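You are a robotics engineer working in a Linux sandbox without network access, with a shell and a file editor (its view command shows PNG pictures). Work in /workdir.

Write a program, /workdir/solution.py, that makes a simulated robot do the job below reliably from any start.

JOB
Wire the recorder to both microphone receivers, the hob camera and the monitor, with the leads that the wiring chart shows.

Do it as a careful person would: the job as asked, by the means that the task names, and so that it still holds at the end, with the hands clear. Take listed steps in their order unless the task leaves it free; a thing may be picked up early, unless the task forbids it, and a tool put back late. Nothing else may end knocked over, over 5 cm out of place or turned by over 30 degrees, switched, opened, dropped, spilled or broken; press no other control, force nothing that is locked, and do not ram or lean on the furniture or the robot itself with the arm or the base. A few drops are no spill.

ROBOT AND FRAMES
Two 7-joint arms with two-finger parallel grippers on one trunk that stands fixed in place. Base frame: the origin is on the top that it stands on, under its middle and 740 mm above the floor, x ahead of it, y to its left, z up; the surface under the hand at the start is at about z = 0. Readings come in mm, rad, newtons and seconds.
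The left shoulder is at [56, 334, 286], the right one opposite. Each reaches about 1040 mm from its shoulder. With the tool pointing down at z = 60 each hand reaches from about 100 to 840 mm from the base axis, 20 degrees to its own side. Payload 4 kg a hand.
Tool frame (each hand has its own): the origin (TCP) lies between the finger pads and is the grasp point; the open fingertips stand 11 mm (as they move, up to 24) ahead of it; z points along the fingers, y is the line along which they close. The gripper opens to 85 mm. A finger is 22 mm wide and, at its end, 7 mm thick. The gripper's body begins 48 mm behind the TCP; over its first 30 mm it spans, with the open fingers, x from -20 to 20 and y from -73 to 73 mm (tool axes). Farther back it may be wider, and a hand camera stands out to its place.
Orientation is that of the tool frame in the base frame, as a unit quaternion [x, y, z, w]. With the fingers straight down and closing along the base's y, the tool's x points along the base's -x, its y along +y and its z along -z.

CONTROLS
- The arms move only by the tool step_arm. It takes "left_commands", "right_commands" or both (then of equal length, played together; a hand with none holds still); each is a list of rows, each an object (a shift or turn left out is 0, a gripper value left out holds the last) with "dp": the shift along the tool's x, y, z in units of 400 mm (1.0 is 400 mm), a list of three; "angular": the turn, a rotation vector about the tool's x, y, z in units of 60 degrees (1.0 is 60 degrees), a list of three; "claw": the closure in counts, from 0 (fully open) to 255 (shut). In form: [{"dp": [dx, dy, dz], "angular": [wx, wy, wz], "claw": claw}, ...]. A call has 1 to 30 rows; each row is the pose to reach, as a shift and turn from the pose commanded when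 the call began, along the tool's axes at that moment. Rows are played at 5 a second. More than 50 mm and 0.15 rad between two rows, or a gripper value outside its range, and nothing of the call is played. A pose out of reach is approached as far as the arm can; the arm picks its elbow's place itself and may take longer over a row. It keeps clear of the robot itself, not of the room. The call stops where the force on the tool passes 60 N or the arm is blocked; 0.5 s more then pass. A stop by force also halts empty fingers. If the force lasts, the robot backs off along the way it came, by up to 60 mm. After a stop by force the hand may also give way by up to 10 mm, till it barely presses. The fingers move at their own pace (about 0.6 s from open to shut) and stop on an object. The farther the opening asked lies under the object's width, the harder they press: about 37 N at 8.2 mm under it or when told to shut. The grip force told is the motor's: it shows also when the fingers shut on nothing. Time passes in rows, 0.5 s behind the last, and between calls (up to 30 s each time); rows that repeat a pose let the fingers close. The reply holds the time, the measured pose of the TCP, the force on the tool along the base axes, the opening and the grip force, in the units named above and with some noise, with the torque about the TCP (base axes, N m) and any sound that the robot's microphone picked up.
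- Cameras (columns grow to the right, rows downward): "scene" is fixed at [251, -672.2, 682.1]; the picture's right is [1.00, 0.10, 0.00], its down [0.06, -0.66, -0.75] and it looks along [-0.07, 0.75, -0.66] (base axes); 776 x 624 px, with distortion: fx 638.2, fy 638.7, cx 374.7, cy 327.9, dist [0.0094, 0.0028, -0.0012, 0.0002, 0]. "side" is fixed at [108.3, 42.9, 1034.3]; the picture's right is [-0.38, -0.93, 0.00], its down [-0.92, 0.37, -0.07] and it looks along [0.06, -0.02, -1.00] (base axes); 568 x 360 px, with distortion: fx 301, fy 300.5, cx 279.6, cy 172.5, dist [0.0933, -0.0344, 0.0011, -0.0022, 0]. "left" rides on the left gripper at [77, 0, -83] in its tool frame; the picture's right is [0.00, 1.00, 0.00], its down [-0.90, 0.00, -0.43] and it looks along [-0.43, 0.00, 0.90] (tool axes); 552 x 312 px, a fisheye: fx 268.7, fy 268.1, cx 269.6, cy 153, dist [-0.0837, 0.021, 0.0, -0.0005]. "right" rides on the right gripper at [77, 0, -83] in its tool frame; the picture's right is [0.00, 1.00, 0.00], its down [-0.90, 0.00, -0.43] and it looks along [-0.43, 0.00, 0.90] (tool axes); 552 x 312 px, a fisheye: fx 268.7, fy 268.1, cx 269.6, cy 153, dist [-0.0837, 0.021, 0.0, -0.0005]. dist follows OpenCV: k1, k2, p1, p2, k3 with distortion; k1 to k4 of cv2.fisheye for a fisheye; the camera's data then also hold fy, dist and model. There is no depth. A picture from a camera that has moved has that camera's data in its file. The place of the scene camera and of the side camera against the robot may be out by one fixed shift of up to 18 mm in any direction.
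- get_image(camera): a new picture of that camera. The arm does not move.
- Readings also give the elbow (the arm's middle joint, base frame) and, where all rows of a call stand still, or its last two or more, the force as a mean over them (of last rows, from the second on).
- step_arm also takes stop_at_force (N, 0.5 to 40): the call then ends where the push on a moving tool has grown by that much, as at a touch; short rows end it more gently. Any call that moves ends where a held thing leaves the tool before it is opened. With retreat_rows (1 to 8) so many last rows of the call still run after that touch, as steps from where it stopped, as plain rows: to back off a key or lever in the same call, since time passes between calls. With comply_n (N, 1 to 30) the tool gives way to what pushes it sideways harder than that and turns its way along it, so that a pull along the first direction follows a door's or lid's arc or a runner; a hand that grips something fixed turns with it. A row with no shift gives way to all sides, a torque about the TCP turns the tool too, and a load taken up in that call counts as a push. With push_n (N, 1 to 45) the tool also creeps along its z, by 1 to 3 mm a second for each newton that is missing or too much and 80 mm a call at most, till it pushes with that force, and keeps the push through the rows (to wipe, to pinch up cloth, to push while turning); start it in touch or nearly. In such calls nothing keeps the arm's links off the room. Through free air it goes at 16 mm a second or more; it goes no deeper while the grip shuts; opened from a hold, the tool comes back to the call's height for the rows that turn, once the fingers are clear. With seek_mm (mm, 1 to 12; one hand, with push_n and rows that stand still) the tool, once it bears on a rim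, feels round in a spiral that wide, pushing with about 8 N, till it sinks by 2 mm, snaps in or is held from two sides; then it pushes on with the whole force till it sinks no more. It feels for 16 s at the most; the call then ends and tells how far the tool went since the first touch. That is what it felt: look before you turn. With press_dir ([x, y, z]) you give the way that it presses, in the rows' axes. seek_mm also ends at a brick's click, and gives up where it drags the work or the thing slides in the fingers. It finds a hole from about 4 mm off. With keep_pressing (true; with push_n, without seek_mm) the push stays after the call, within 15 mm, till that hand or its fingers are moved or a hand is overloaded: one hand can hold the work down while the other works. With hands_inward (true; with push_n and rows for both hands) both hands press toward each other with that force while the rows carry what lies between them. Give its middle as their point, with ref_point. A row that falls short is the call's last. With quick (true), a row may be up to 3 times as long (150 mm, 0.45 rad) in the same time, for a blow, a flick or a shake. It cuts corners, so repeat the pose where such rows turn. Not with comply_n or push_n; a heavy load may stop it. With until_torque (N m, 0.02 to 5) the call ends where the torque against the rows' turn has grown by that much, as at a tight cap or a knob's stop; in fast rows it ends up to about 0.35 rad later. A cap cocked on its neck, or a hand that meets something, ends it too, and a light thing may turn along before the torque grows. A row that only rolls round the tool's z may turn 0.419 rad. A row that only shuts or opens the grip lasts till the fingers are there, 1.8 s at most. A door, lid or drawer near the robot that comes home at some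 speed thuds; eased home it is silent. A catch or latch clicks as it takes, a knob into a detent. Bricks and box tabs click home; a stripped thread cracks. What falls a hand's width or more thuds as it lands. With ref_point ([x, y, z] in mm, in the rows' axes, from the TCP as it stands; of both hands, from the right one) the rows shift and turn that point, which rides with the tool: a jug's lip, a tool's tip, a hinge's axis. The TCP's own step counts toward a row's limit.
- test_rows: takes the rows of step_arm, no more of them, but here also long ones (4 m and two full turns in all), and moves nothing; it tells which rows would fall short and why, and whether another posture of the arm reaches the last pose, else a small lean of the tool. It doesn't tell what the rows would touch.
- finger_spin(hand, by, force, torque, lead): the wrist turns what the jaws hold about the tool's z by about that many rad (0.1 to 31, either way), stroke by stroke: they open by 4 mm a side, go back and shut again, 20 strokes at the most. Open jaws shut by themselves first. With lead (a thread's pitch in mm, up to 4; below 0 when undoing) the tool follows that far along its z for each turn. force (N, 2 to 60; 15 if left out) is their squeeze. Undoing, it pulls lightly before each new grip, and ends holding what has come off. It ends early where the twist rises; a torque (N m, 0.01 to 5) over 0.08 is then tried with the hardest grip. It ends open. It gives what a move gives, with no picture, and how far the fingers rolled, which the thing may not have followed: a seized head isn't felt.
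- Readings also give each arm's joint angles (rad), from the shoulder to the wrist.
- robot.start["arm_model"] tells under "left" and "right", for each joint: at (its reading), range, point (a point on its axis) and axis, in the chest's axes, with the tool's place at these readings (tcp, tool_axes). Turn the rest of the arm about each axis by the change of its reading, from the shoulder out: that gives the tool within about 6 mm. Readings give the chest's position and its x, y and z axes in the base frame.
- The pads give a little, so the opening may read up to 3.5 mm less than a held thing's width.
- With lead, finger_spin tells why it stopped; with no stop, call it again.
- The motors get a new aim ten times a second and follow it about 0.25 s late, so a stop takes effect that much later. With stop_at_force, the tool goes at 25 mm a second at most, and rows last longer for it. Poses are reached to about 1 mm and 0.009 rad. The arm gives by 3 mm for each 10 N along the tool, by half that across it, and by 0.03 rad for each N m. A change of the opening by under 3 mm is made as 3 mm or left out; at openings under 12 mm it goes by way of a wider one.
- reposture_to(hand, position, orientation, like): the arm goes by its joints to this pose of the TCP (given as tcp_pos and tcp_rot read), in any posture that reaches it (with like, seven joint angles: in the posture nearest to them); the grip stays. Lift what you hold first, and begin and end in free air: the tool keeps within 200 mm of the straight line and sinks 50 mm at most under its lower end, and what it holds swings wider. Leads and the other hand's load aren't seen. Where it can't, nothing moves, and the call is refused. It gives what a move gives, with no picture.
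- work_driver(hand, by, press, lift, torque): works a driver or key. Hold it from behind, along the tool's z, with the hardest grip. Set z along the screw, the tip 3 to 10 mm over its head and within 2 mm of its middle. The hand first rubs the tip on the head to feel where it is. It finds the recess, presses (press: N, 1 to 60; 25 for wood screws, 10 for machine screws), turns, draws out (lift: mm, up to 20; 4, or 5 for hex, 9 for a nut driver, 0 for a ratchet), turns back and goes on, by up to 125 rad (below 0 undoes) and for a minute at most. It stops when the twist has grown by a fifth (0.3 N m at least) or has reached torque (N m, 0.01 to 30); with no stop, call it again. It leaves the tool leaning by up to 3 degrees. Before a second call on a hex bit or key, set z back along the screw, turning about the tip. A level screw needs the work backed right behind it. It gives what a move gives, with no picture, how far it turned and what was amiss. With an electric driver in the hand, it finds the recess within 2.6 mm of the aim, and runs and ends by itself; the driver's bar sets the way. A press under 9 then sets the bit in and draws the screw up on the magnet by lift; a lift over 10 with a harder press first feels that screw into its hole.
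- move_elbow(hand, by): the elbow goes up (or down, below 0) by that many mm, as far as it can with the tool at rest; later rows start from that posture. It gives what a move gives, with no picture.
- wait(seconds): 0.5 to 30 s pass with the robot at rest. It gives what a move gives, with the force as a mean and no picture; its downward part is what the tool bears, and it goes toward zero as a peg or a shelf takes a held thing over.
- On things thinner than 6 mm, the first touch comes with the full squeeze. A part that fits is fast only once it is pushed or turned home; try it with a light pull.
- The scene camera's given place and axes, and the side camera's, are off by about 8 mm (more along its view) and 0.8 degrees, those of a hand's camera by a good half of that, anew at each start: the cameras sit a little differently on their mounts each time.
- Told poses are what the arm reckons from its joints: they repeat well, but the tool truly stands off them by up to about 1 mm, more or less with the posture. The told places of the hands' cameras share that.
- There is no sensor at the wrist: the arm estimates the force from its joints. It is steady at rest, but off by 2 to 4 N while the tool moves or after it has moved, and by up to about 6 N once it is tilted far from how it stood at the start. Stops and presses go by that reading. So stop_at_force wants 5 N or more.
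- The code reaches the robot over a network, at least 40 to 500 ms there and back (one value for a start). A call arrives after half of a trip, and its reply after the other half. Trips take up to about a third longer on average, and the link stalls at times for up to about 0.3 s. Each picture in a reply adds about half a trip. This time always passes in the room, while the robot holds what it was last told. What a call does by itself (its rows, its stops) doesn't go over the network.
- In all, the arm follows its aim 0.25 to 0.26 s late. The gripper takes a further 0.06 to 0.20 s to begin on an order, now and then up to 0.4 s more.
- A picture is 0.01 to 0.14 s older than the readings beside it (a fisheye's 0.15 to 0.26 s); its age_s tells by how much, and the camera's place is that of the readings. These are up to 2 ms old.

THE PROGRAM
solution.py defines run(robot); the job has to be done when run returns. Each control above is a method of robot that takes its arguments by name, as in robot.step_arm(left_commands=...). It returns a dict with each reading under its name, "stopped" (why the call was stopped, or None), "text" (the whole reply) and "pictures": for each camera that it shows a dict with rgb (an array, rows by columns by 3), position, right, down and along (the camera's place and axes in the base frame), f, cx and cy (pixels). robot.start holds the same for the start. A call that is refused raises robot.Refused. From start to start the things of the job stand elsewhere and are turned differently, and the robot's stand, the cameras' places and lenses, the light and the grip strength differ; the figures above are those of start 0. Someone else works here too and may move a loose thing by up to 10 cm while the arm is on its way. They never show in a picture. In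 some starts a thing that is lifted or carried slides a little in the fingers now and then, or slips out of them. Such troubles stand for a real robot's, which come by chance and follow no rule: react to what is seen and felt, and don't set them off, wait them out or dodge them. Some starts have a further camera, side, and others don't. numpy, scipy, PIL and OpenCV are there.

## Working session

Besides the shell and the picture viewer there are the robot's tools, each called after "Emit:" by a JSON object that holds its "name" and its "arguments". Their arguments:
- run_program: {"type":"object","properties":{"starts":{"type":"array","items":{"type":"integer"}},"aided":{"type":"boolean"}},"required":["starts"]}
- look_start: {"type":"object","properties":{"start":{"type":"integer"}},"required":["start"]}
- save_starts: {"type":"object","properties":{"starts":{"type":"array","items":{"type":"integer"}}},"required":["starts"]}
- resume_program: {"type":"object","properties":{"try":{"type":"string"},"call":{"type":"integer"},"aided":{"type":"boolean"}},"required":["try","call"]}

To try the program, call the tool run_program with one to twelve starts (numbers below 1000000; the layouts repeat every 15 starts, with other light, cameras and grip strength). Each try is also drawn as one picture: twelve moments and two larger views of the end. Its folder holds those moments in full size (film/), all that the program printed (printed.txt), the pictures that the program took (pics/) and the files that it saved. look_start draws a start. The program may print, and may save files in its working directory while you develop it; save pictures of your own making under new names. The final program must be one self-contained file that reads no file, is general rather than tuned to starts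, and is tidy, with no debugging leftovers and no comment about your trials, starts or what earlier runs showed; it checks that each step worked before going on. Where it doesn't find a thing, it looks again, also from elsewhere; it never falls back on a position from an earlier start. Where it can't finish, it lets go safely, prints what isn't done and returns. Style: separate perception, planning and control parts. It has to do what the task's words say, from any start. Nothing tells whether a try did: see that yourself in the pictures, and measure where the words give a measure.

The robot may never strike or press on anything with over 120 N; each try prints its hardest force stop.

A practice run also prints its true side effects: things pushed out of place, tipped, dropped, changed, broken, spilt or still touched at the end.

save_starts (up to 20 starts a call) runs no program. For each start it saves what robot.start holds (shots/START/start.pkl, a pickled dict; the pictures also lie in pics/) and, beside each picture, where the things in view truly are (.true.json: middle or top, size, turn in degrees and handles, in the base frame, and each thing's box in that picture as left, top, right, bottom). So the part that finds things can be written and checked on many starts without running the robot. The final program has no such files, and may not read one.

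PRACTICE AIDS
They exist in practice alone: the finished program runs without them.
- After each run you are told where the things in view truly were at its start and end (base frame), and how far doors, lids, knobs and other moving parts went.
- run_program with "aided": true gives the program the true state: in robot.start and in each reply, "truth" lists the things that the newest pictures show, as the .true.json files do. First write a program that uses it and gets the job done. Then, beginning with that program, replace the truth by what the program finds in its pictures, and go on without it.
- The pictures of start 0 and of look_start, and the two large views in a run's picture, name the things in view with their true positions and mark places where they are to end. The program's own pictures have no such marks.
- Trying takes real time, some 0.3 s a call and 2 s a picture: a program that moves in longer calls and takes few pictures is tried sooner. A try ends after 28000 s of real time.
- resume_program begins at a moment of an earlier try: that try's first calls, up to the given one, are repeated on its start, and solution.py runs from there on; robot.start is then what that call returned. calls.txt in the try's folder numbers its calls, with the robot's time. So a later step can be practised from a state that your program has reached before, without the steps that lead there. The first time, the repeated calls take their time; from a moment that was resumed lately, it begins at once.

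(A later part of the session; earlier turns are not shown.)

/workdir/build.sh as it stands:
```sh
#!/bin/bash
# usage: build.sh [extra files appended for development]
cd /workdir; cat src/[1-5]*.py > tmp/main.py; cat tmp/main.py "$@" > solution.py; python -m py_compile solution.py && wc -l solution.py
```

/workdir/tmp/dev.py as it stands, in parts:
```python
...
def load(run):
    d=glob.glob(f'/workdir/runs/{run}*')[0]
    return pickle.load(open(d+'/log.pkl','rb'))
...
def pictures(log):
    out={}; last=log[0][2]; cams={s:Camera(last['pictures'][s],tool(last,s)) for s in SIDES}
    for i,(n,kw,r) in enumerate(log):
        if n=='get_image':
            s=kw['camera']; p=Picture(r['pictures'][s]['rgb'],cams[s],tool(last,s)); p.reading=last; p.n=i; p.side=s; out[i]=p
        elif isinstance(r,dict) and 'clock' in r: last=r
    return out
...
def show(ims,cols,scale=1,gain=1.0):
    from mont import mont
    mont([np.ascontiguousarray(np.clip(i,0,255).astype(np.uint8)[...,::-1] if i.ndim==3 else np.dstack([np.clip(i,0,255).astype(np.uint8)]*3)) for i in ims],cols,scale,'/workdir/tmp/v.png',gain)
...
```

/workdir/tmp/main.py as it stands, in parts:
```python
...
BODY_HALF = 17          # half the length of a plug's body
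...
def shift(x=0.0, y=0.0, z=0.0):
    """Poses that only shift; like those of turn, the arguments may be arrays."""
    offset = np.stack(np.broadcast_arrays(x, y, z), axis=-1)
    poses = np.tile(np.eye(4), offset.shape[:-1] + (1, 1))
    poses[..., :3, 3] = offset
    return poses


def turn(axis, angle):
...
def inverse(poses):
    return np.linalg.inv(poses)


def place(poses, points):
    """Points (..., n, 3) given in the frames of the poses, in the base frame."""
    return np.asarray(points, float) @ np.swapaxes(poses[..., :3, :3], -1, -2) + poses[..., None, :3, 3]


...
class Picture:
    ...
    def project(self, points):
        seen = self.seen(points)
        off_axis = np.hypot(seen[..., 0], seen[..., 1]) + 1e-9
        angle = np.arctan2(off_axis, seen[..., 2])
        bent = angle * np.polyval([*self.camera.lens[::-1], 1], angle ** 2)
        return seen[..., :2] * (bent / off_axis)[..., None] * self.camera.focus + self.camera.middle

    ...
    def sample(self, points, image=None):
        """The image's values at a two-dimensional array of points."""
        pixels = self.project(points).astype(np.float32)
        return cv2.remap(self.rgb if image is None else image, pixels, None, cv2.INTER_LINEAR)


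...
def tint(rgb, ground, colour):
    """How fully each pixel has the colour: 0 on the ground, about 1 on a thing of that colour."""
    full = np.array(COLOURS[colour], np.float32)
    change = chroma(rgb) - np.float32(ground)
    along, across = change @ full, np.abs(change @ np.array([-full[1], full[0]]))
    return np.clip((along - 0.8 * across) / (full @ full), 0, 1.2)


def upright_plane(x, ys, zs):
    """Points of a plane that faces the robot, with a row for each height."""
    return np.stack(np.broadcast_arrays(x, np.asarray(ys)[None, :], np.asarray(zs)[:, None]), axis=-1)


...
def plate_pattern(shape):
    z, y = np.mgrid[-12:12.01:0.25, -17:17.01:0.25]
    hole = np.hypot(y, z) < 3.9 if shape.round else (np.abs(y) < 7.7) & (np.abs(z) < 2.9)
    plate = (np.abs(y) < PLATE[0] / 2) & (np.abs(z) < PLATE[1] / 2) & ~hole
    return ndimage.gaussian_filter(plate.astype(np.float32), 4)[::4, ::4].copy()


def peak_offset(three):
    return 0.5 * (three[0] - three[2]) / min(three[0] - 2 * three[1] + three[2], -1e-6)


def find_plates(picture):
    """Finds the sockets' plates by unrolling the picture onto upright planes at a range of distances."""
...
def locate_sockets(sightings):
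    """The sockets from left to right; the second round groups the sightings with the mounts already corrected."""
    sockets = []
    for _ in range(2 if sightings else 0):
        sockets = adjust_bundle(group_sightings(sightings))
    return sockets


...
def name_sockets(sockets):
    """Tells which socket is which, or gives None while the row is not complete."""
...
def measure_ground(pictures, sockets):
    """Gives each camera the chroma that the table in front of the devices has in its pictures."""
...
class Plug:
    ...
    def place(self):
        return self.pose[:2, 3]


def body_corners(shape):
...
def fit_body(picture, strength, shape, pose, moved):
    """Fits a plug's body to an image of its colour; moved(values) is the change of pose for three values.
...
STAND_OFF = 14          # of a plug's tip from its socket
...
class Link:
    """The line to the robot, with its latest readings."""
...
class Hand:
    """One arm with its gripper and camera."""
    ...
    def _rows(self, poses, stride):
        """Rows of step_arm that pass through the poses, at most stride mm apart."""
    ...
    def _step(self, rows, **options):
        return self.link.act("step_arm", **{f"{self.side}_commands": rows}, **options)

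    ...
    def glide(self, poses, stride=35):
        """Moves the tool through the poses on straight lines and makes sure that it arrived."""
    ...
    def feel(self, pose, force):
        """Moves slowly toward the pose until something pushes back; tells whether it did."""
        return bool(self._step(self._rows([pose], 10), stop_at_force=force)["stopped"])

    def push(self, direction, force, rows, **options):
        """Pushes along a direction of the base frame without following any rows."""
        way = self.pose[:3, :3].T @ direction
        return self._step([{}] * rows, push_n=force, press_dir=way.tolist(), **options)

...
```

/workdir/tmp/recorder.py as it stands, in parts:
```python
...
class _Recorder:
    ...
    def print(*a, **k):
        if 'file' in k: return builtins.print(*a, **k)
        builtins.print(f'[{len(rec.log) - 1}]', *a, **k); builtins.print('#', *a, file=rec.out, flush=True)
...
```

View /workdir/tmp/v.png

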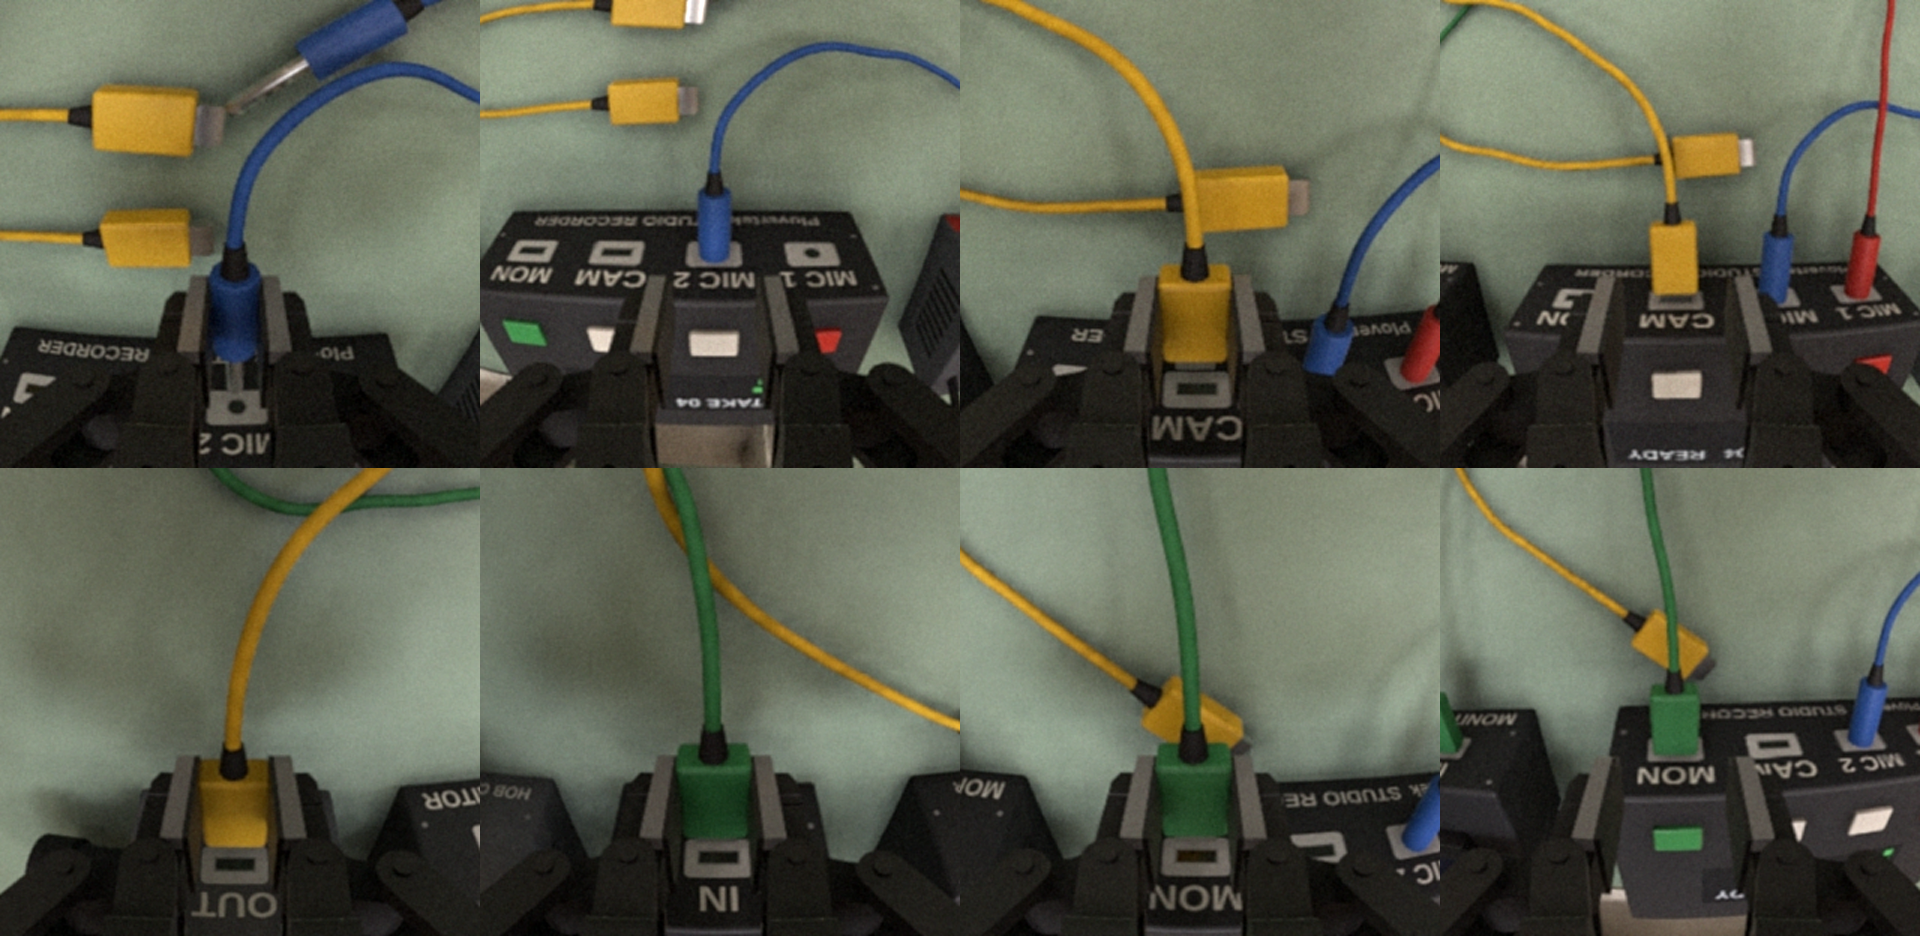

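```bash
cd /workdir/tmp && cat > t9.py <<'E'
from dev import *
L=load('014'); P=pictures(L)
PP=list(P.values())
N=name_sockets(locate_sockets([s for p in PP[:10] for s in find_plates(p)])); measure_ground(PP[:10],N)
for n,s in N.items(): print(n,s.pose[:3,3])
pre={77:('blue','MIC 2'),103:('blue','HOST'),130:('red','CHEF'),156:('red','MIC 1'),180:('yellow','CAM'),234:('yellow','CAMERA'),261:('green','MONITOR'),287:('green','MON')}
ims=[]
for i,(c,n) in pre.items():
    p=P[i]; s=N[n]; sh=s.shape
    st=tint(p.rgb,p.camera.ground,c)
    before=s.pose@shift(-BODY_HALF-sh.tip_length-STAND_OFF)
    out=[]
    for mv in (lambda v:shift(v[0],v[1],v[2]), lambda v:shift(v[0],v[1])@turn('y',v[2]/17)):
        pose,u=fit_body(p,st,sh,before,mv); d=inverse(before)@pose
        out.append(f'{d[:3,3]} pitch{np.degrees(np.arcsin(-d[2,0])):.1f} u{u:.2f}')
    # the socket plate
    ys,zs=np.arange(-23,23.1,1.),np.arange(-18,18.1,1.)
    plane=p.sample(place(s.pose,upright_plane(0,ys,zs)),p.rgb.min(axis=2))
    m=cv2.matchTemplate(plane,plate_pattern(sh),cv2.TM_CCOEFF_NORMED); r,cc=np.unravel_index(m.argmax(),m.shape)
    try: off=(ys[cc+17]+peak_offset(m[r,cc-1:cc+2]),zs[r+12]+peak_offset(m[r-1:r+2,cc]))
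    except: off=None
    print(i,c,n,*out,np.round(off,2),m.max().round(2))
    ims.append(cv2.resize(plane[::-1],None,fx=8,fy=8)*1.5)
    ims.append(cv2.resize(st[140:280,200:340],(376,296))*200)
for i,(c,n) in {87:('blue','MIC 2'),191:('yellow','CAM'),293:('green','MON'),218:('yellow','CAM'),194:('yellow','CAM')}.items():
    p=P[i]; s=N[n]; sh=s.shape; st=tint(p.rgb,p.camera.ground,c); home=s.pose@shift(-BODY_HALF)
    for mv in (lambda v:shift(v[0],v[1],v[2]), lambda v:shift(BODY_HALF)@shift(v[0],v[1])@turn('y',v[2]/17)@shift(-BODY_HALF)):
        pose,u=fit_body(p,st,sh,home,mv); d=inverse(home)@pose
        print(i,c,n,f'{d[:3,3]} pitch{np.degrees(np.arcsin(-d[2,0])):.1f} u{u:.2f}')
show(ims,4,1)
E
python t9.py
```

```text
MIC 1 [319.12  87.61  43.  ]
MIC 2 [319.2   39.54  43.  ]
CAM [319.28  -8.65  43.  ]
MON [319.45 -56.64  43.  ]
HOST [318.57 346.71  43.  ]
CHEF [318.82 226.18  43.  ]
MONITOR [ 319.77 -184.51   43.  ]
CAMERA [ 320.11 -309.46   43.  ]
77 blue MIC 2 [ 14.47  -0.58 -11.49] pitch-0.0 u0.24 [ 3.57 -0.53 -0.2 ] pitch11.2 u0.23 [-0.28  0.43] 0.87
103 blue HOST [ 11.4    0.01 -10.09] pitch-0.0 u0.21 [ 3.88  0.1  -0.05] pitch8.6 u0.20 [-1.32  0.56] 0.94
130 red CHEF [ 6.99  0.02 -5.31] pitch-0.0 u0.22 [ 2.44  0.07 -0.03] pitch5.2 u0.22 [-1.01  0.55] 0.9
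156 red MIC 1 [ 6.72 -0.36 -6.84] pitch-0.0 u0.19 [ 1.75 -0.25 -0.03] pitch6.9 u0.19 [-0.35  0.71] 0.95
180 yellow CAM [ 7.28 -0.52 -6.71] pitch-0.0 u0.23 [ 1.49 -0.44 -0.  ] pitch7.6 u0.21 [0.19 0.63] 0.91
234 yellow CAMERA [ 9.05  0.74 -6.26] pitch-0.0 u0.25 [ 1.62  0.9  -0.  ] pitch8.1 u0.22 [ 0.91 -0.48] 0.9
261 green MONITOR [ 6.83 -0.13 -4.8 ] pitch-0.0 u0.24 [ 1.74 -0.   -0.  ] pitch5.5 u0.22 [0.78 0.15] 0.93
287 green MON [ 8.56  0.45 -5.73] pitch-0.0 u0.24 [ 2.37  0.57 -0.  ] pitch6.5 u0.21 [1.25 0.24] 0.91
87 blue MIC 2 [ 17.45  -0.49 -21.63] pitch-0.0 u0.15
87 blue MIC 2 [-0.39 -0.28  5.2 ] pitch17.8 u0.13
191 yellow CAM [  2.01  -0.92 -14.51] pitch-0.0 u0.15
191 yellow CAM [-6.64 -0.54  5.37] pitch18.4 u0.13
293 green MON [ 13.72   0.78 -19.28] pitch-0.0 u0.20
293 green MON [-2.26  1.34  5.14] pitch17.6 u0.15
218 yellow CAM [  7.93  17.31 -13.24] pitch-0.0 u0.18
218 yellow CAM [-4.97  0.67  0.01] pitch0.0 u0.18
194 yellow CAM [  7.25  -1.29 -19.5 ] pitch-0.0 u0.20
194 yellow CAM [-8.42 -0.04  5.83] pitch19.9 u0.16
```

View /workdir/tmp/v.png

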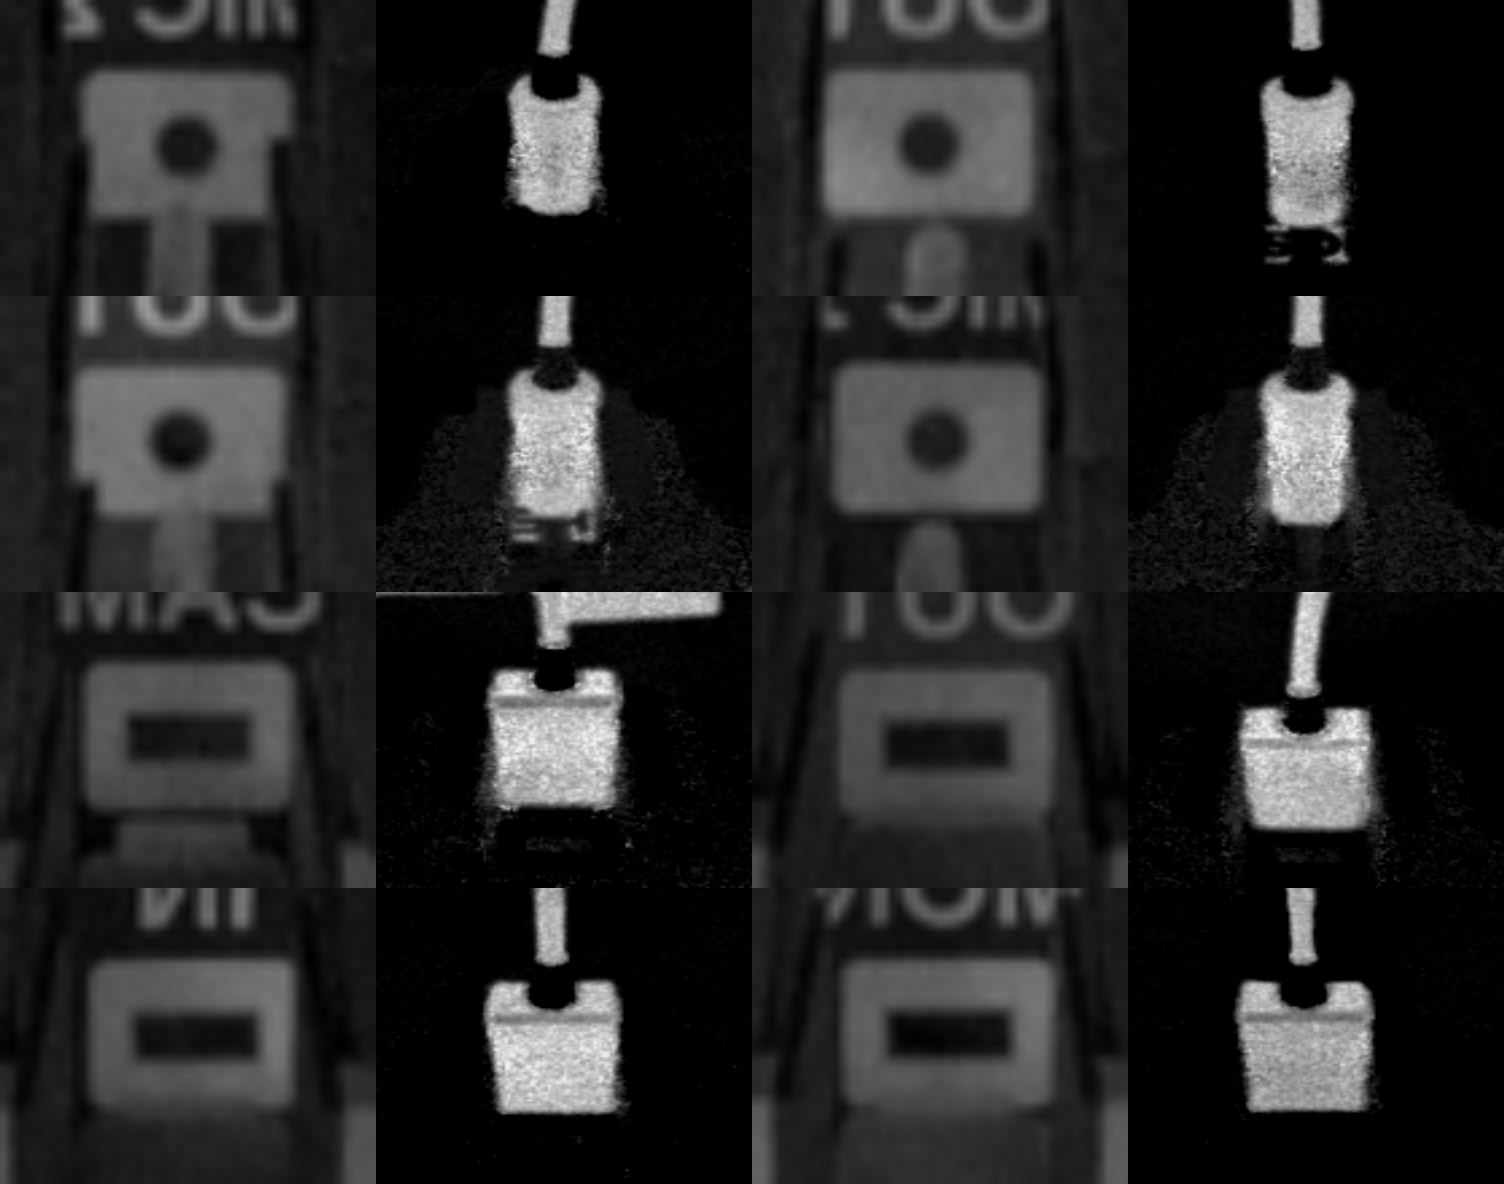

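```bash
cd /workdir/tmp && cat > t9.py <<'E'
from dev import *
L=load('014'); P=pictures(L)
PP=list(P.values())
N=name_sockets(locate_sockets([s for p in PP[:10] for s in find_plates(p)])); measure_ground(PP[:10],N)
def ov(p,sh,pose,k=6,r=45):
    c=np.round(p.project(pose[:3,3])).astype(int)
    im=np.clip(cv2.resize(p.rgb,None,fx=k,fy=k,interpolation=cv2.INTER_CUBIC)*1.6,0,255).astype(np.uint8)
    cs=p.project(place(pose,body_corners(sh))); h=cs[cv2.convexHull(np.float32(cs),returnPoints=False)[:,0]]
    cv2.polylines(im,[np.int32((h+.5)*k-.5)],True,(255,0,255),1)
    for q in p.project(place(pose,[(-27,0,0),(17+sh.tip_length,0,0)])): cv2.circle(im,np.int32((q+.5)*k-.5),3,(0,255,255),1)
    return im[max(c[1]-r,0)*k:(c[1]+r)*k,(c[0]-35)*k:(c[0]+35)*k]
ims=[]
for i,n in {87:'MIC 2',191:'MIC 1',293:'MON',191.1:'CAM'}.items():
    s=N[n]; ims.append(ov(P[int(i)],s.shape,s.pose@shift(-17)))
for i,n in {77:'MIC 2',156:'MIC 1',180:'CAM',287:'MON'}.items():
    s=N[n]; ims.append(ov(P[int(i)],s.shape,s.pose@shift(-17-s.shape.tip_length-14)))
show(ims,4,1)
E
python t9.py; python - <<'E'
import json,glob
for f in glob.glob('/workdir/shots/0/pics/*side*.true.json'):
    for t in json.load(open(f))['things']: print(t)
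E
```

```text
{'name': 'blue lead', 'centre': [192.0, 317.0, 4.0], 'corners': [[151.0, 411.0, 3.0], [189.0, 189.0, 8.0], [233.0, 207.0, 7.0], [186.0, 420.0, 2.0]], 'top_z': 8.0, 'box': [168, 179, 232, 226]}
{'name': 'blue jack plug', 'centre': [234.0, 172.0, 8.0], 'size': [15.0, 15.0, 74.0], 'yaw': -178.0, 'tilt': 90, 'foot_top_z': [0.0, 15.0], 'box': [222, 170, 243, 180]}
{'name': 'blue jack plug', 'centre': [192.0, 154.0, 8.0], 'size': [15.0, 15.0, 74.0], 'yaw': -175.0, 'tilt': 89, 'foot_top_z': [-1.0, 16.0], 'box': [232, 179, 252, 190]}
{'name': 'red lead', 'centre': [153.0, 249.0, 3.0], 'corners': [[81.0, 150.0, 7.0], [124.0, 129.0, 7.0], [215.0, 331.0, 2.0], [183.0, 347.0, 2.0]], 'top_z': 7.0, 'box': [187, 195, 256, 215]}
{'name': 'red jack plug', 'centre': [109.0, 97.0, 8.0], 'size': [15.0, 15.0, 74.0], 'yaw': 155.0, 'tilt': 90, 'foot_top_z': [0.0, 15.0], 'box': [256, 198, 278, 203]}
{'name': 'red jack plug', 'centre': [66.0, 118.0, 8.0], 'size': [15.0, 15.0, 74.0], 'yaw': 156.0, 'tilt': 90, 'foot_top_z': [0.0, 15.0], 'box': [255, 212, 276, 217]}
{'name': 'yellow lead', 'centre': [224.0, -139.0, 5.0], 'corners': [[202.0, -241.0, 7.0], [242.0, -241.0, 7.0], [255.0, -20.0, 6.0], [203.0, -16.0, 6.0]], 'top_z': 7.0, 'box': [283, 127, 349, 163]}
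{'name': 'yellow video plug', 'centre': [254.0, 4.0, 6.0], 'size': [21.0, 12.0, 53.0], 'yaw': 0.0, 'tilt': 90, 'foot_top_z': [0.0, 12.0], 'box': [268, 146, 283, 155]}
{'name': 'yellow video plug', 'centre': [206.0, 9.0, 6.0], 'size': [21.0, 12.0, 53.0], 'yaw': -7.0, 'tilt': 90, 'foot_top_z': [0.0, 12.0], 'box': [272, 160, 288, 168]}
{'name': 'green lead', 'centre': [191.0, -208.0, 3.0], 'corners': [[101.0, -123.0, 6.0], [241.0, -302.0, 2.0], [268.0, -275.0, 2.0], [135.0, -100.0, 6.0]], 'top_z': 6.0, 'box': [317, 116, 360, 178]}
{'name': 'green video plug', 'centre': [120.0, -81.0, 6.0], 'size': [21.0, 12.0, 53.0], 'yaw': 38.0, 'tilt': 90, 'foot_top_z': [0.0, 12.0], 'box': [308, 171, 319, 186]}
{'name': 'green video plug', 'centre': [87.0, -103.0, 6.0], 'size': [21.0, 12.0, 53.0], 'yaw': 35.0, 'tilt': 90, 'foot_top_z': [0.0, 12.0], 'box': [318, 177, 329, 191]}
{'name': 'wiring chart', 'centre': [614.0, -50.0, 178.0], 'size': [420.0, 180.0, 355.0], 'yaw': -94.0, 'tilt': 0, 'foot_top_z': [0.0, 355.0], 'box': [143, -17, 320, 94]}
```

View /workdir/tmp/v.png

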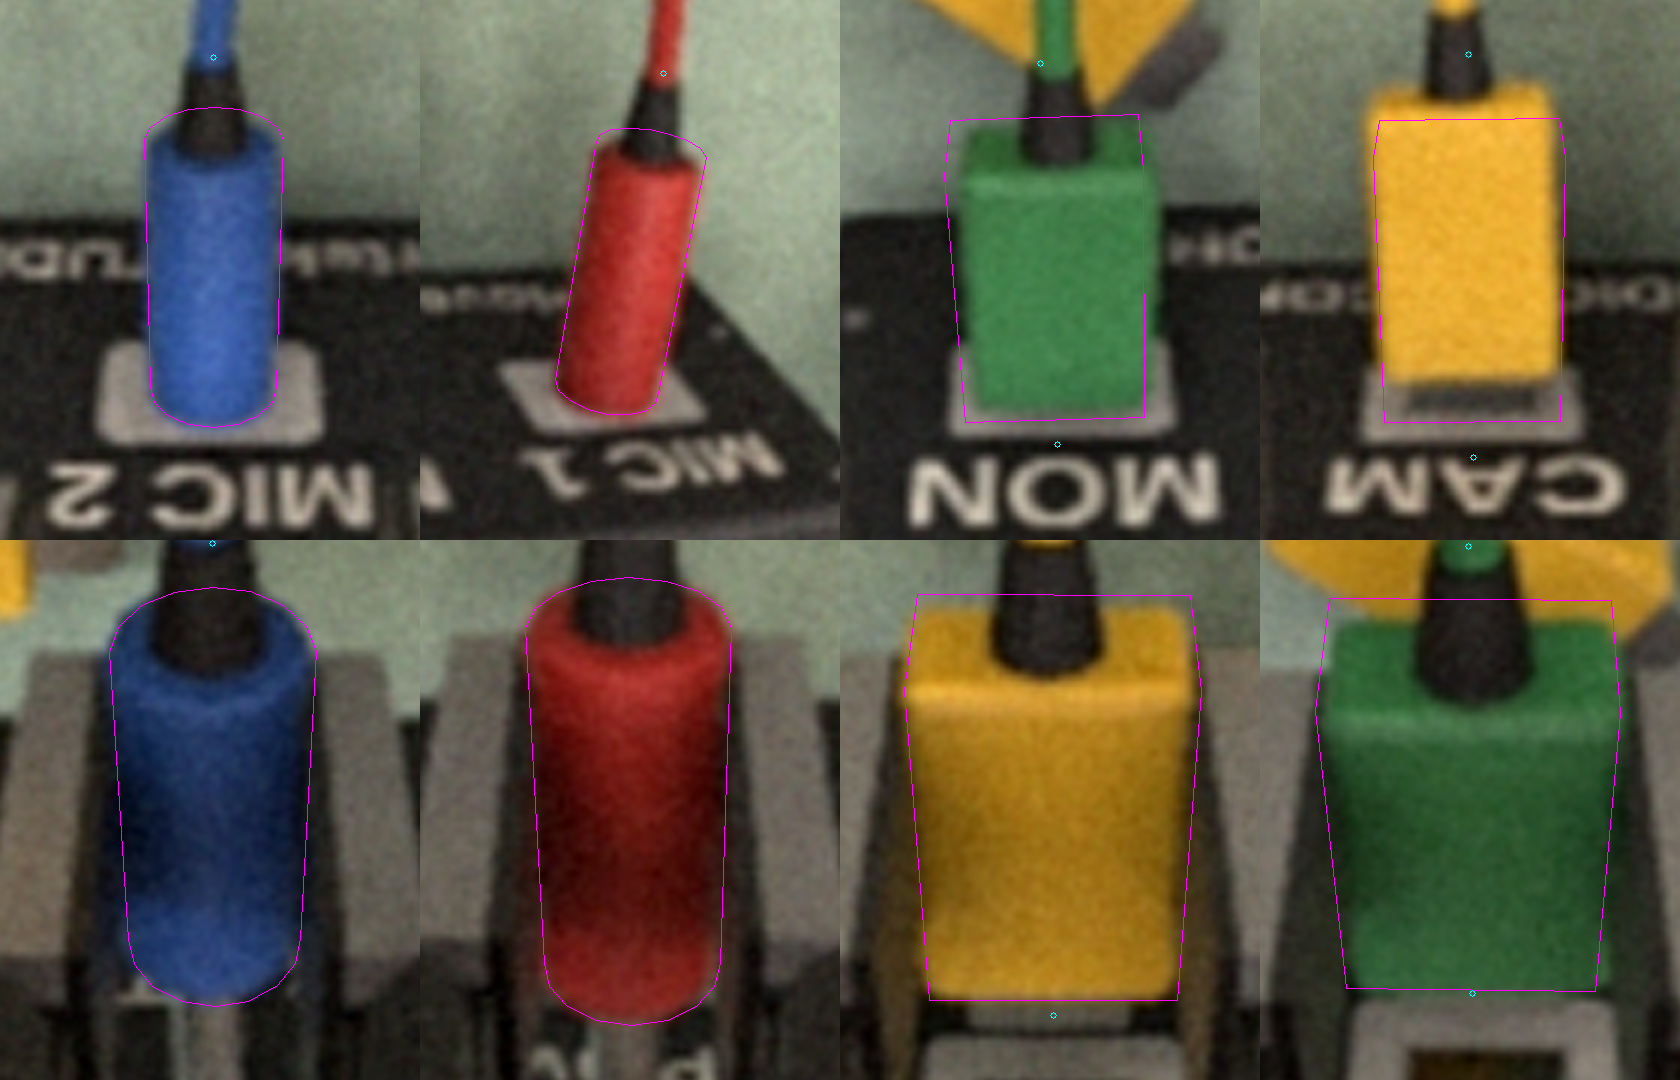

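```bash
cd /workdir && cat > tmp/e1.py <<'E'

def run(robot):
    link=Link(robot); hand=Hand.__new__(Hand); hand.link=link; hand.side='left'
    np.set_printoptions(precision=2,suppress=True,linewidth=180)
    P0=hand.pose.copy(); print(P0)
    def rep(tag):
        d=inverse(P0)@hand.pose
        print(tag,(hand.pose[:3,3]-P0[:3,3]),np.degrees(P0[:3,:3]@Rotation.from_matrix(d[:3,:3]).as_rotvec()),hand.force,link.reading.get('heard'),link.reading['clock'])
    for dy,dz in [(0.5,z) for z in (-2.4,-1.6,-0.8,0,0.8,1.6,2.4,3.2)]+[(y,0.8) for y in (-2,-1.2,-0.4,1.4,2.2,3)]:
        hand.glide([shift(9,0,0)@P0@shift(0,0,0) if 0 else shift(9,dy,dz)@P0]); a=hand.pose[:3,3]-P0[:3,3]
        hand.feel(shift(25,dy,dz)@P0,7); rep(f'probe {dy} {dz} from {a}')
        hand.glide([shift(-6)@hand.pose])
    hand.glide([shift(9,0,-2)@P0]); hand.feel(shift(25,0,-2)@P0,7); rep('touch')
    tip=hand.pose[:3,:3].T@np.array([30+3,0,-19.5])
    hand.push(np.array([1.,0,0]),25,10,seek_mm=5,ref_point=tip.tolist()); rep('seek ref')
    print(link.reading['text'][-400:])
    hand.push(np.array([1.,0,0]),28,10); rep('push')
E
./build.sh tmp/e1.py
```

```text
1664 solution.py
```

Emit:
{"name": "resume_program", "arguments": {"try": "014_start0", "call": 260}}

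```text
start 0: the program ran to its end; ended at 515 s after 46 calls; force stops 0; side effects: rs green lead a is still touched; picture: runs/015_start0/film.png
truly, at the start (base frame, mm): blue lead middle [192.0, 317.0, 4.0]; blue jack plug middle [234.0, 172.0, 8.0], turned -178.0 degrees; blue jack plug middle [192.0, 154.0, 8.0], turned -175.0 degrees; red lead middle [153.0, 249.0, 3.0]; red jack plug middle [109.0, 97.0, 8.0], turned 155.0 degrees; red jack plug middle [66.0, 118.0, 8.0], turned 156.0 degrees; yellow lead middle [224.0, -139.0, 5.0]; yellow video plug middle [254.0, 4.0, 6.0], turned 0.0 degrees; yellow video plug middle [206.0, 9.0, 6.0], turned -7.0 degrees; green lead middle [191.0, -208.0, 3.0]; green video plug middle [120.0, -81.0, 6.0], turned 38.0 degrees; green video plug middle [87.0, -103.0, 6.0], turned 35.0 degrees; wiring chart middle [614.0, -50.0, 178.0], turned -94.0 degrees
truly, at the end (base frame, mm): blue lead middle [245.0, 224.0, 20.0]; blue jack plug middle [313.0, 39.0, 42.0], turned -90.0 degrees; blue jack plug middle [313.0, 345.0, 42.0], turned -90.0 degrees; red lead middle [162.0, 158.0, 20.0]; red jack plug middle [313.0, 225.0, 42.0], turned -90.0 degrees; red jack plug middle [313.0, 87.0, 42.0], turned -90.0 degrees; yellow lead middle [187.0, -231.0, 21.0]; yellow video plug middle [302.0, -310.0, 43.0], turned -90.0 degrees; yellow video plug middle [299.0, -91.0, 11.0], turned -37.0 degrees; green lead middle [143.0, -243.0, 11.0]; green video plug middle [302.0, -185.0, 44.0], turned -91.0 degrees; green video plug middle [51.0, -101.0, 6.0], turned 21.0 degrees; wiring chart middle [614.0, -50.0, 178.0], turned -94.0 degrees
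[[  -0.99    0.      0.17  271.4 ]
 [   0.      1.      0.   -185.6 ]
 [  -0.17    0.     -0.99   62.8 ]
 [   0.      0.      0.      1.  ]]
probe 0.5 -2.4 from [ 9.   1.  -2.4] [14.8  0.6 -1.4] [-0.11  0.   -0.01] [-1.   0.9  0.9] None 457.0
probe 0.5 -1.6 from [ 8.8  0.1 -1.7] [15.   0.3 -1.3] [ 0. -0.  0.] [ 2.1  1.  -1.6] None 460.6
probe 0.5 -0.8 from [ 8.4 -0.7 -0.5] [15.2  0.  -1.2] [0.11 0.35 0.01] [-0.4  1.   1.2] None 464.2
probe 0.5 0 from [ 8.5  0.4 -0.8] [16.1  0.6 -1.1] [-0.01  0.47  0.11] [0.7 1.7 0.8] None 467.8
probe 0.5 0.8 from [9.1 0.  0.5] [15.4  0.7 -0.8] [0.   0.11 0.  ] [ 0.2  0.9 -2.2] None 471.2
probe 0.5 1.6 from [8. 1. 1.] [15.6  1.  -0.3] [ 0.12  0.35 -0.1 ] [ 0.4  2.2 -4. ] None 474.7
probe 0.5 2.4 from [8.4 0.3 2.2] [15.   1.6  0.1] [-0.46  0.23 -0.04] [ 0.9  0.1 -3.7] None 478.3
probe 0.5 3.2 from [8.4 0.7 3.5] [14.9  0.4  3.5] [0.23 0.11 0.02] [-1.4  1.5  0.6] None 481.8
probe -2 0.8 from [ 9.4 -1.7  0.7] [14.8 -2.5  0.7] [-0.23  0.11 -0.02] [ 0.8  1.5 -1.5] None 485.4
probe -1.2 0.8 from [ 9.  -1.3  0.5] [14.9 -1.2  0.2] [ 0.34 -0.    0.03] [-2.5  1.1  0.3] None 489.1
probe -0.4 0.8 from [ 8.6 -0.1 -0.1] [15.  -0.7  1.5] [ 0.15  0.69 -0.45] [-2.   1.  -0.8] None 492.6
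probe 1.4 0.8 from [ 9.3  1.  -0.1] [15.4  1.6  0. ] [-0.23  0.11 -0.02] [-0.2 -0.4 -0.9] None 496.1
probe 2.2 0.8 from [9.  2.4 0.5] [15.4  2.4 -0.1] [-0.19  0.12 -0.48] [ 0.7 -1.4 -0.3] None 499.6
probe 3 0.8 from [8.9 2.9 0.7] [14.6  3.1  0.3] [ 0.34 -0.46  0.03] [-1.   0.1  2.7] None 503.0
touch [14.8 -1.1 -1.8] [-0.01  0.24  0.11] [-1.8  2.   1.4] None 506.6
seek ref [24.   1.3  0.1] [-0.21  1.5  -0.25] [-2.6 -0.3  0.5] snap 511.9
1.232]
right_elbow: [68.0, -367.0, 705.1]
left joints allow a turn about the tool's z of: [1.745, -5.76]
the left tool went since the first touch: [9.1, 1.9, 1.8]
chest position: [-0.1, -0.2, 285.7]
chest axes: [[1.0, 0.0, 0.0], [0.0, 1.0, 0.0], [0.0, 0.0, 1.0]]
heard: snap
stopped in row 10 (left hand): it sank and bears again, or is held from two sides; the commanded pose is now the measured one
push [24.7  1.2  0.7] [ 0.41  2.99 -0.65] [-27.7   6.9   6. ] None 514.6
```

```bash
cd /workdir
cat > tmp/e1.py <<'E'

def run(robot):
    link=Link(robot); hand=Hand.__new__(Hand); hand.link=link; hand.side='left'
    np.set_printoptions(precision=2,suppress=True,linewidth=180)
    P0=hand.pose.copy()
    def rep(tag):
        d=inverse(P0)@hand.pose
        print(tag,(hand.pose[:3,3]-P0[:3,3]).round(1),np.degrees(P0[:3,:3]@Rotation.from_matrix(d[:3,:3]).as_rotvec()).round(1),hand.force,link.reading.get('heard'),link.reading['clock'],str(link.reading['stopped'])[:30])
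    X=np.array([1.,0,0])
    for dy,dz in ((0,0),(3,2.5),(-1,-3.5)):
        hand.glide([shift(6,dy,dz)@P0]); hand.feel(shift(25,dy,dz)@P0,7); rep(f'touch {dy} {dz}')
        tip=hand.pose[:3,:3].T@np.array([33,0,-19.5])
        hand.push(X,25,10,seek_mm=5,ref_point=tip.tolist()); rep('seek ref')
        hand.push(X,28,10); rep('push')
        hand._step([{}]*6,comply_n=1); rep('comply')
        hand._step([{}]*2); rep('still')
        for f in (6,12,20,30):
            st=hand.feel(shift(-14)@hand.pose,f); rep(f'pull {f}')
            if not st: break
        hand.glide([shift(0)@P0]); rep('back')
E
./build.sh tmp/e1.py
```

```text
1667 solution.py
```

Emit:
{"name": "resume_program", "arguments": {"try": "014_start0", "call": 260}}

```text
start 0: the program crashed; ended at 469 s after 8 calls; force stops 0; side effects: rs green lead a is still touched; rs green lead is still touched; picture: runs/016_start0/film.png
truly, at the start (base frame, mm): blue lead middle [192.0, 317.0, 4.0]; blue jack plug middle [234.0, 172.0, 8.0], turned -178.0 degrees; blue jack plug middle [192.0, 154.0, 8.0], turned -175.0 degrees; red lead middle [153.0, 249.0, 3.0]; red jack plug middle [109.0, 97.0, 8.0], turned 155.0 degrees; red jack plug middle [66.0, 118.0, 8.0], turned 156.0 degrees; yellow lead middle [224.0, -139.0, 5.0]; yellow video plug middle [254.0, 4.0, 6.0], turned 0.0 degrees; yellow video plug middle [206.0, 9.0, 6.0], turned -7.0 degrees; green lead middle [191.0, -208.0, 3.0]; green video plug middle [120.0, -81.0, 6.0], turned 38.0 degrees; green video plug middle [87.0, -103.0, 6.0], turned 35.0 degrees; wiring chart middle [614.0, -50.0, 178.0], turned -94.0 degrees
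truly, at the end (base frame, mm): blue lead middle [245.0, 224.0, 20.0]; blue jack plug middle [313.0, 39.0, 42.0], turned -90.0 degrees; blue jack plug middle [313.0, 345.0, 42.0], turned -90.0 degrees; red lead middle [162.0, 158.0, 20.0]; red jack plug middle [313.0, 225.0, 42.0], turned -90.0 degrees; red jack plug middle [313.0, 87.0, 42.0], turned -90.0 degrees; yellow lead middle [191.0, -220.0, 19.0]; yellow video plug middle [302.0, -310.0, 43.0], turned -90.0 degrees; yellow video plug middle [292.0, -62.0, 11.0], turned -13.0 degrees; green lead middle [138.0, -243.0, 9.0]; green video plug middle [287.0, -186.0, 42.0], turned -90.0 degrees; green video plug middle [51.0, -101.0, 6.0], turned 21.0 degrees; wiring chart middle [614.0, -50.0, 178.0], turned -94.0 degrees
touch 0 0 [15.  0. -1.] [ 0. -0.  0.] [-2.1  2.2  0.9] None 457.2 stopped in row 2 (left hand): 
seek ref [23.8  1.2 -0.8] [-0.3  0.9 -0.3] [-1.4  0.1  0.5] snap 461.3 stopped in row 10 (left hand):
push [24.6  1.  -0.2] [ 0.3  2.4 -0.7] [-28.1   8.5   8.5] None 464.0 None
comply [24.6  1.  -0.2] [ 0.3  2.4 -0.7] [-27.8   8.2   8.4] None 465.8 None
still [24.6  1.  -0.2] [ 0.3  2.4 -0.7] [-27.9   8.2   8.5] None 466.9 None
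pull 6 [24.3  1.  -0.6] [-0.1  1.5 -0.4] [-11.1   4.9   6.7] None 468.1 None
Traceback (most recent call last):
  File "solution.py", line 1667, in run
    hand.glide([shift(0)@P0]); rep('back')
    ~~~~~~~~~~^^^^^^^^^^^^^^^
  File "solution.py", line 1328, in glide
    raise Setback(f"the {self.side} hand did not arrive ({stopped or f'{distance:.0f} mm short'})")
<run_path>.Setback: the left hand did not arrive (8 mm short)
```

```bash
cd /workdir && cat > tmp/e1.py <<'E'

def run(robot):
    link=Link(robot); hand=Hand.__new__(Hand); hand.link=link; hand.side='left' if robot.start['left_tcp_pos'][2]<100 else 'right'
    jack=hand.width<17
    np.set_printoptions(precision=2,suppress=True,linewidth=180)
    P0=hand.pose.copy()
    def rep(tag):
        d=inverse(P0)@hand.pose
        print(tag,(hand.pose[:3,3]-P0[:3,3]).round(1),np.degrees(P0[:3,:3]@Rotation.from_matrix(d[:3,:3]).as_rotvec()).round(1),hand.force,link.reading.get('heard'),link.reading['clock'],str(link.reading['stopped'])[:18])
    def feel(p,f,s): return bool(hand._step(hand._rows([p],s),stop_at_force=f)['stopped'])
    X=np.array([1.,0,0])
    for k,(dy,dz) in enumerate(((0,0),(3,2.5),(-1,-3.5))):
        hand.glide([shift(6,dy,dz)@P0]); hand.feel(shift(48 if jack else 25,dy,dz)@P0,7); rep(f'touch {dy} {dz}')
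        tip=hand.pose[:3,:3].T@np.array([54 if jack else 33,0,-18.5])
        hand.push(X,30,10,seek_mm=5,ref_point=tip.tolist()); rep('seek ref')
        if k==0:
            hand.push(X,28,10); rep('push')
        elif k==1:
            feel(shift(40)@hand.pose,28,4); rep('feel 28')
        else:
            hand.push(X,30,10,seek_mm=1,ref_point=tip.tolist()); rep('seek again')
        for f in (6,10,15,20,30):
            st=feel(shift(-35)@hand.pose,f,2); rep(f'pull {f}')
            if not st: break
        try: hand.glide([P0])
        except Setback as e: print(e); hand.glide([P0])
        rep('back')
E
./build.sh tmp/e1.py
```

```text
1674 solution.py
```

Emit:
{"name": "resume_program", "arguments": {"try": "014_start0", "call": 260}}

```text
start 0: the program ran to its end; ended at 529 s after 24 calls; force stops 0; side effects: rs green lead a is still touched; rs green lead is still touched; picture: runs/017_start0/film.png
truly, at the start (base frame, mm): blue lead middle [192.0, 317.0, 4.0]; blue jack plug middle [234.0, 172.0, 8.0], turned -178.0 degrees; blue jack plug middle [192.0, 154.0, 8.0], turned -175.0 degrees; red lead middle [153.0, 249.0, 3.0]; red jack plug middle [109.0, 97.0, 8.0], turned 155.0 degrees; red jack plug middle [66.0, 118.0, 8.0], turned 156.0 degrees; yellow lead middle [224.0, -139.0, 5.0]; yellow video plug middle [254.0, 4.0, 6.0], turned 0.0 degrees; yellow video plug middle [206.0, 9.0, 6.0], turned -7.0 degrees; green lead middle [191.0, -208.0, 3.0]; green video plug middle [120.0, -81.0, 6.0], turned 38.0 degrees; green video plug middle [87.0, -103.0, 6.0], turned 35.0 degrees; wiring chart middle [614.0, -50.0, 178.0], turned -94.0 degrees
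truly, at the end (base frame, mm): blue lead middle [245.0, 224.0, 20.0]; blue jack plug middle [313.0, 39.0, 42.0], turned -90.0 degrees; blue jack plug middle [313.0, 345.0, 42.0], turned -90.0 degrees; red lead middle [162.0, 158.0, 20.0]; red jack plug middle [313.0, 225.0, 42.0], turned -90.0 degrees; red jack plug middle [313.0, 87.0, 42.0], turned -90.0 degrees; yellow lead middle [180.0, -230.0, 19.0]; yellow video plug middle [302.0, -310.0, 42.0], turned -90.0 degrees; yellow video plug middle [296.0, -93.0, 11.0], turned -33.0 degrees; green lead middle [133.0, -244.0, 10.0]; green video plug middle [279.0, -186.0, 44.0], turned -90.0 degrees; green video plug middle [51.0, -101.0, 6.0], turned 18.0 degrees; wiring chart middle [614.0, -50.0, 178.0], turned -94.0 degrees
touch 0 0 [15.  0. -1.] [ 0. -0.  0.] [-2.1  2.2  0.9] None 457.2 stopped in row 2 (
seek ref [23.8  1.3 -0.7] [-0.3  1.  -0.4] [-1.5  0.  -0.1] snap 461.6 stopped in row 10 
push [24.6  1.1 -0.1] [ 0.3  2.5 -0.8] [-28.3   7.2   6.7] None 464.3 None
pull 6 [23.8  1.1 -0.8] [-0.4  0.7 -0.3] [-0.3  0.1  0.1] None 468.0 stopped in row 15 
pull 10 [22.1  1.5 -0.9] [-0.6  0.7 -0. ] [-0.2  1.7  1.2] None 469.8 stopped in row 6 (
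pull 15 [-12.3   1.8  -1.6] [-0.6  1.2 -0.5] [ 2.4  1.6 -0.1] pop 474.1 None
back [-0.4 -1.   0.1] [ 0.2 -0.2 -0.1] [-1.3  2.1  1.3] None 475.1 None
touch 3 2.5 [14.6  2.2  2.1] [ 0. -0.  0.] [0.2 1.1 0.9] None 477.7 stopped in row 2 (
seek ref [24.1  0.9 -0.1] [ 0.1  1.6 -0.2] [-3.2  1.3  0.1] snap 482.6 stopped in row 10 
feel 28 [24.3  0.7  0.1] [ 0.6  2.3 -0.4] [-2.8  1.2 -0.5] None 484.6 stopped in row 7 (
pull 6 [24.1  0.9 -0.2] [ 0.1  1.7 -0.3] [-1.   0.6  0.9] None 486.0 stopped in row 4 (
pull 10 [22.3  1.3 -0.4] [ 0.   1.4 -0.1] [0.2 0.9 0.4] None 487.9 stopped in row 6 (
pull 15 [-12.    1.2   0.3] [ 0.3  1.7 -0.3] [ 1.7  1.  -0.3] pop 492.1 None
back [ 0.2 -0.4  0. ] [-0.1 -0.2  0.2] [0.1 2.4 1.4] None 493.4 None
touch -1 -3.5 [14.9 -1.6 -4.2] [0.  0.2 0. ] [1.6 1.  0.9] None 496.1 stopped in row 2 (
seek ref [24.4  1.4 -0.1] [ 0.3  2.3 -0.3] [-2.9  0.2  0.7] snap 502.0 stopped in row 10 
seek again [24.4  1.3  0.1] [ 1.2  2.6 -0.9] [-6.4 -0.2  0.1] None 519.3 None
pull 6 [24.1  1.8 -0.2] [-0.1  2.  -0.9] [ 1.  -1.4 -0.2] None 521.2 stopped in row 6 (
pull 10 [23.6  1.6 -0.1] [-0.2  2.  -0.5] [1.  0.4 1.3] None 523.1 stopped in row 6 (
pull 15 [-11.3   2.6  -0.2] [ 0.5  2.4 -0.5] [4.1 0.3 0.5] pop 527.4 None
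back [0.3 0.  0.7] [-0.4 -0.2  0.1] [ 0.   1.1 -1. ] None 528.5 None
```

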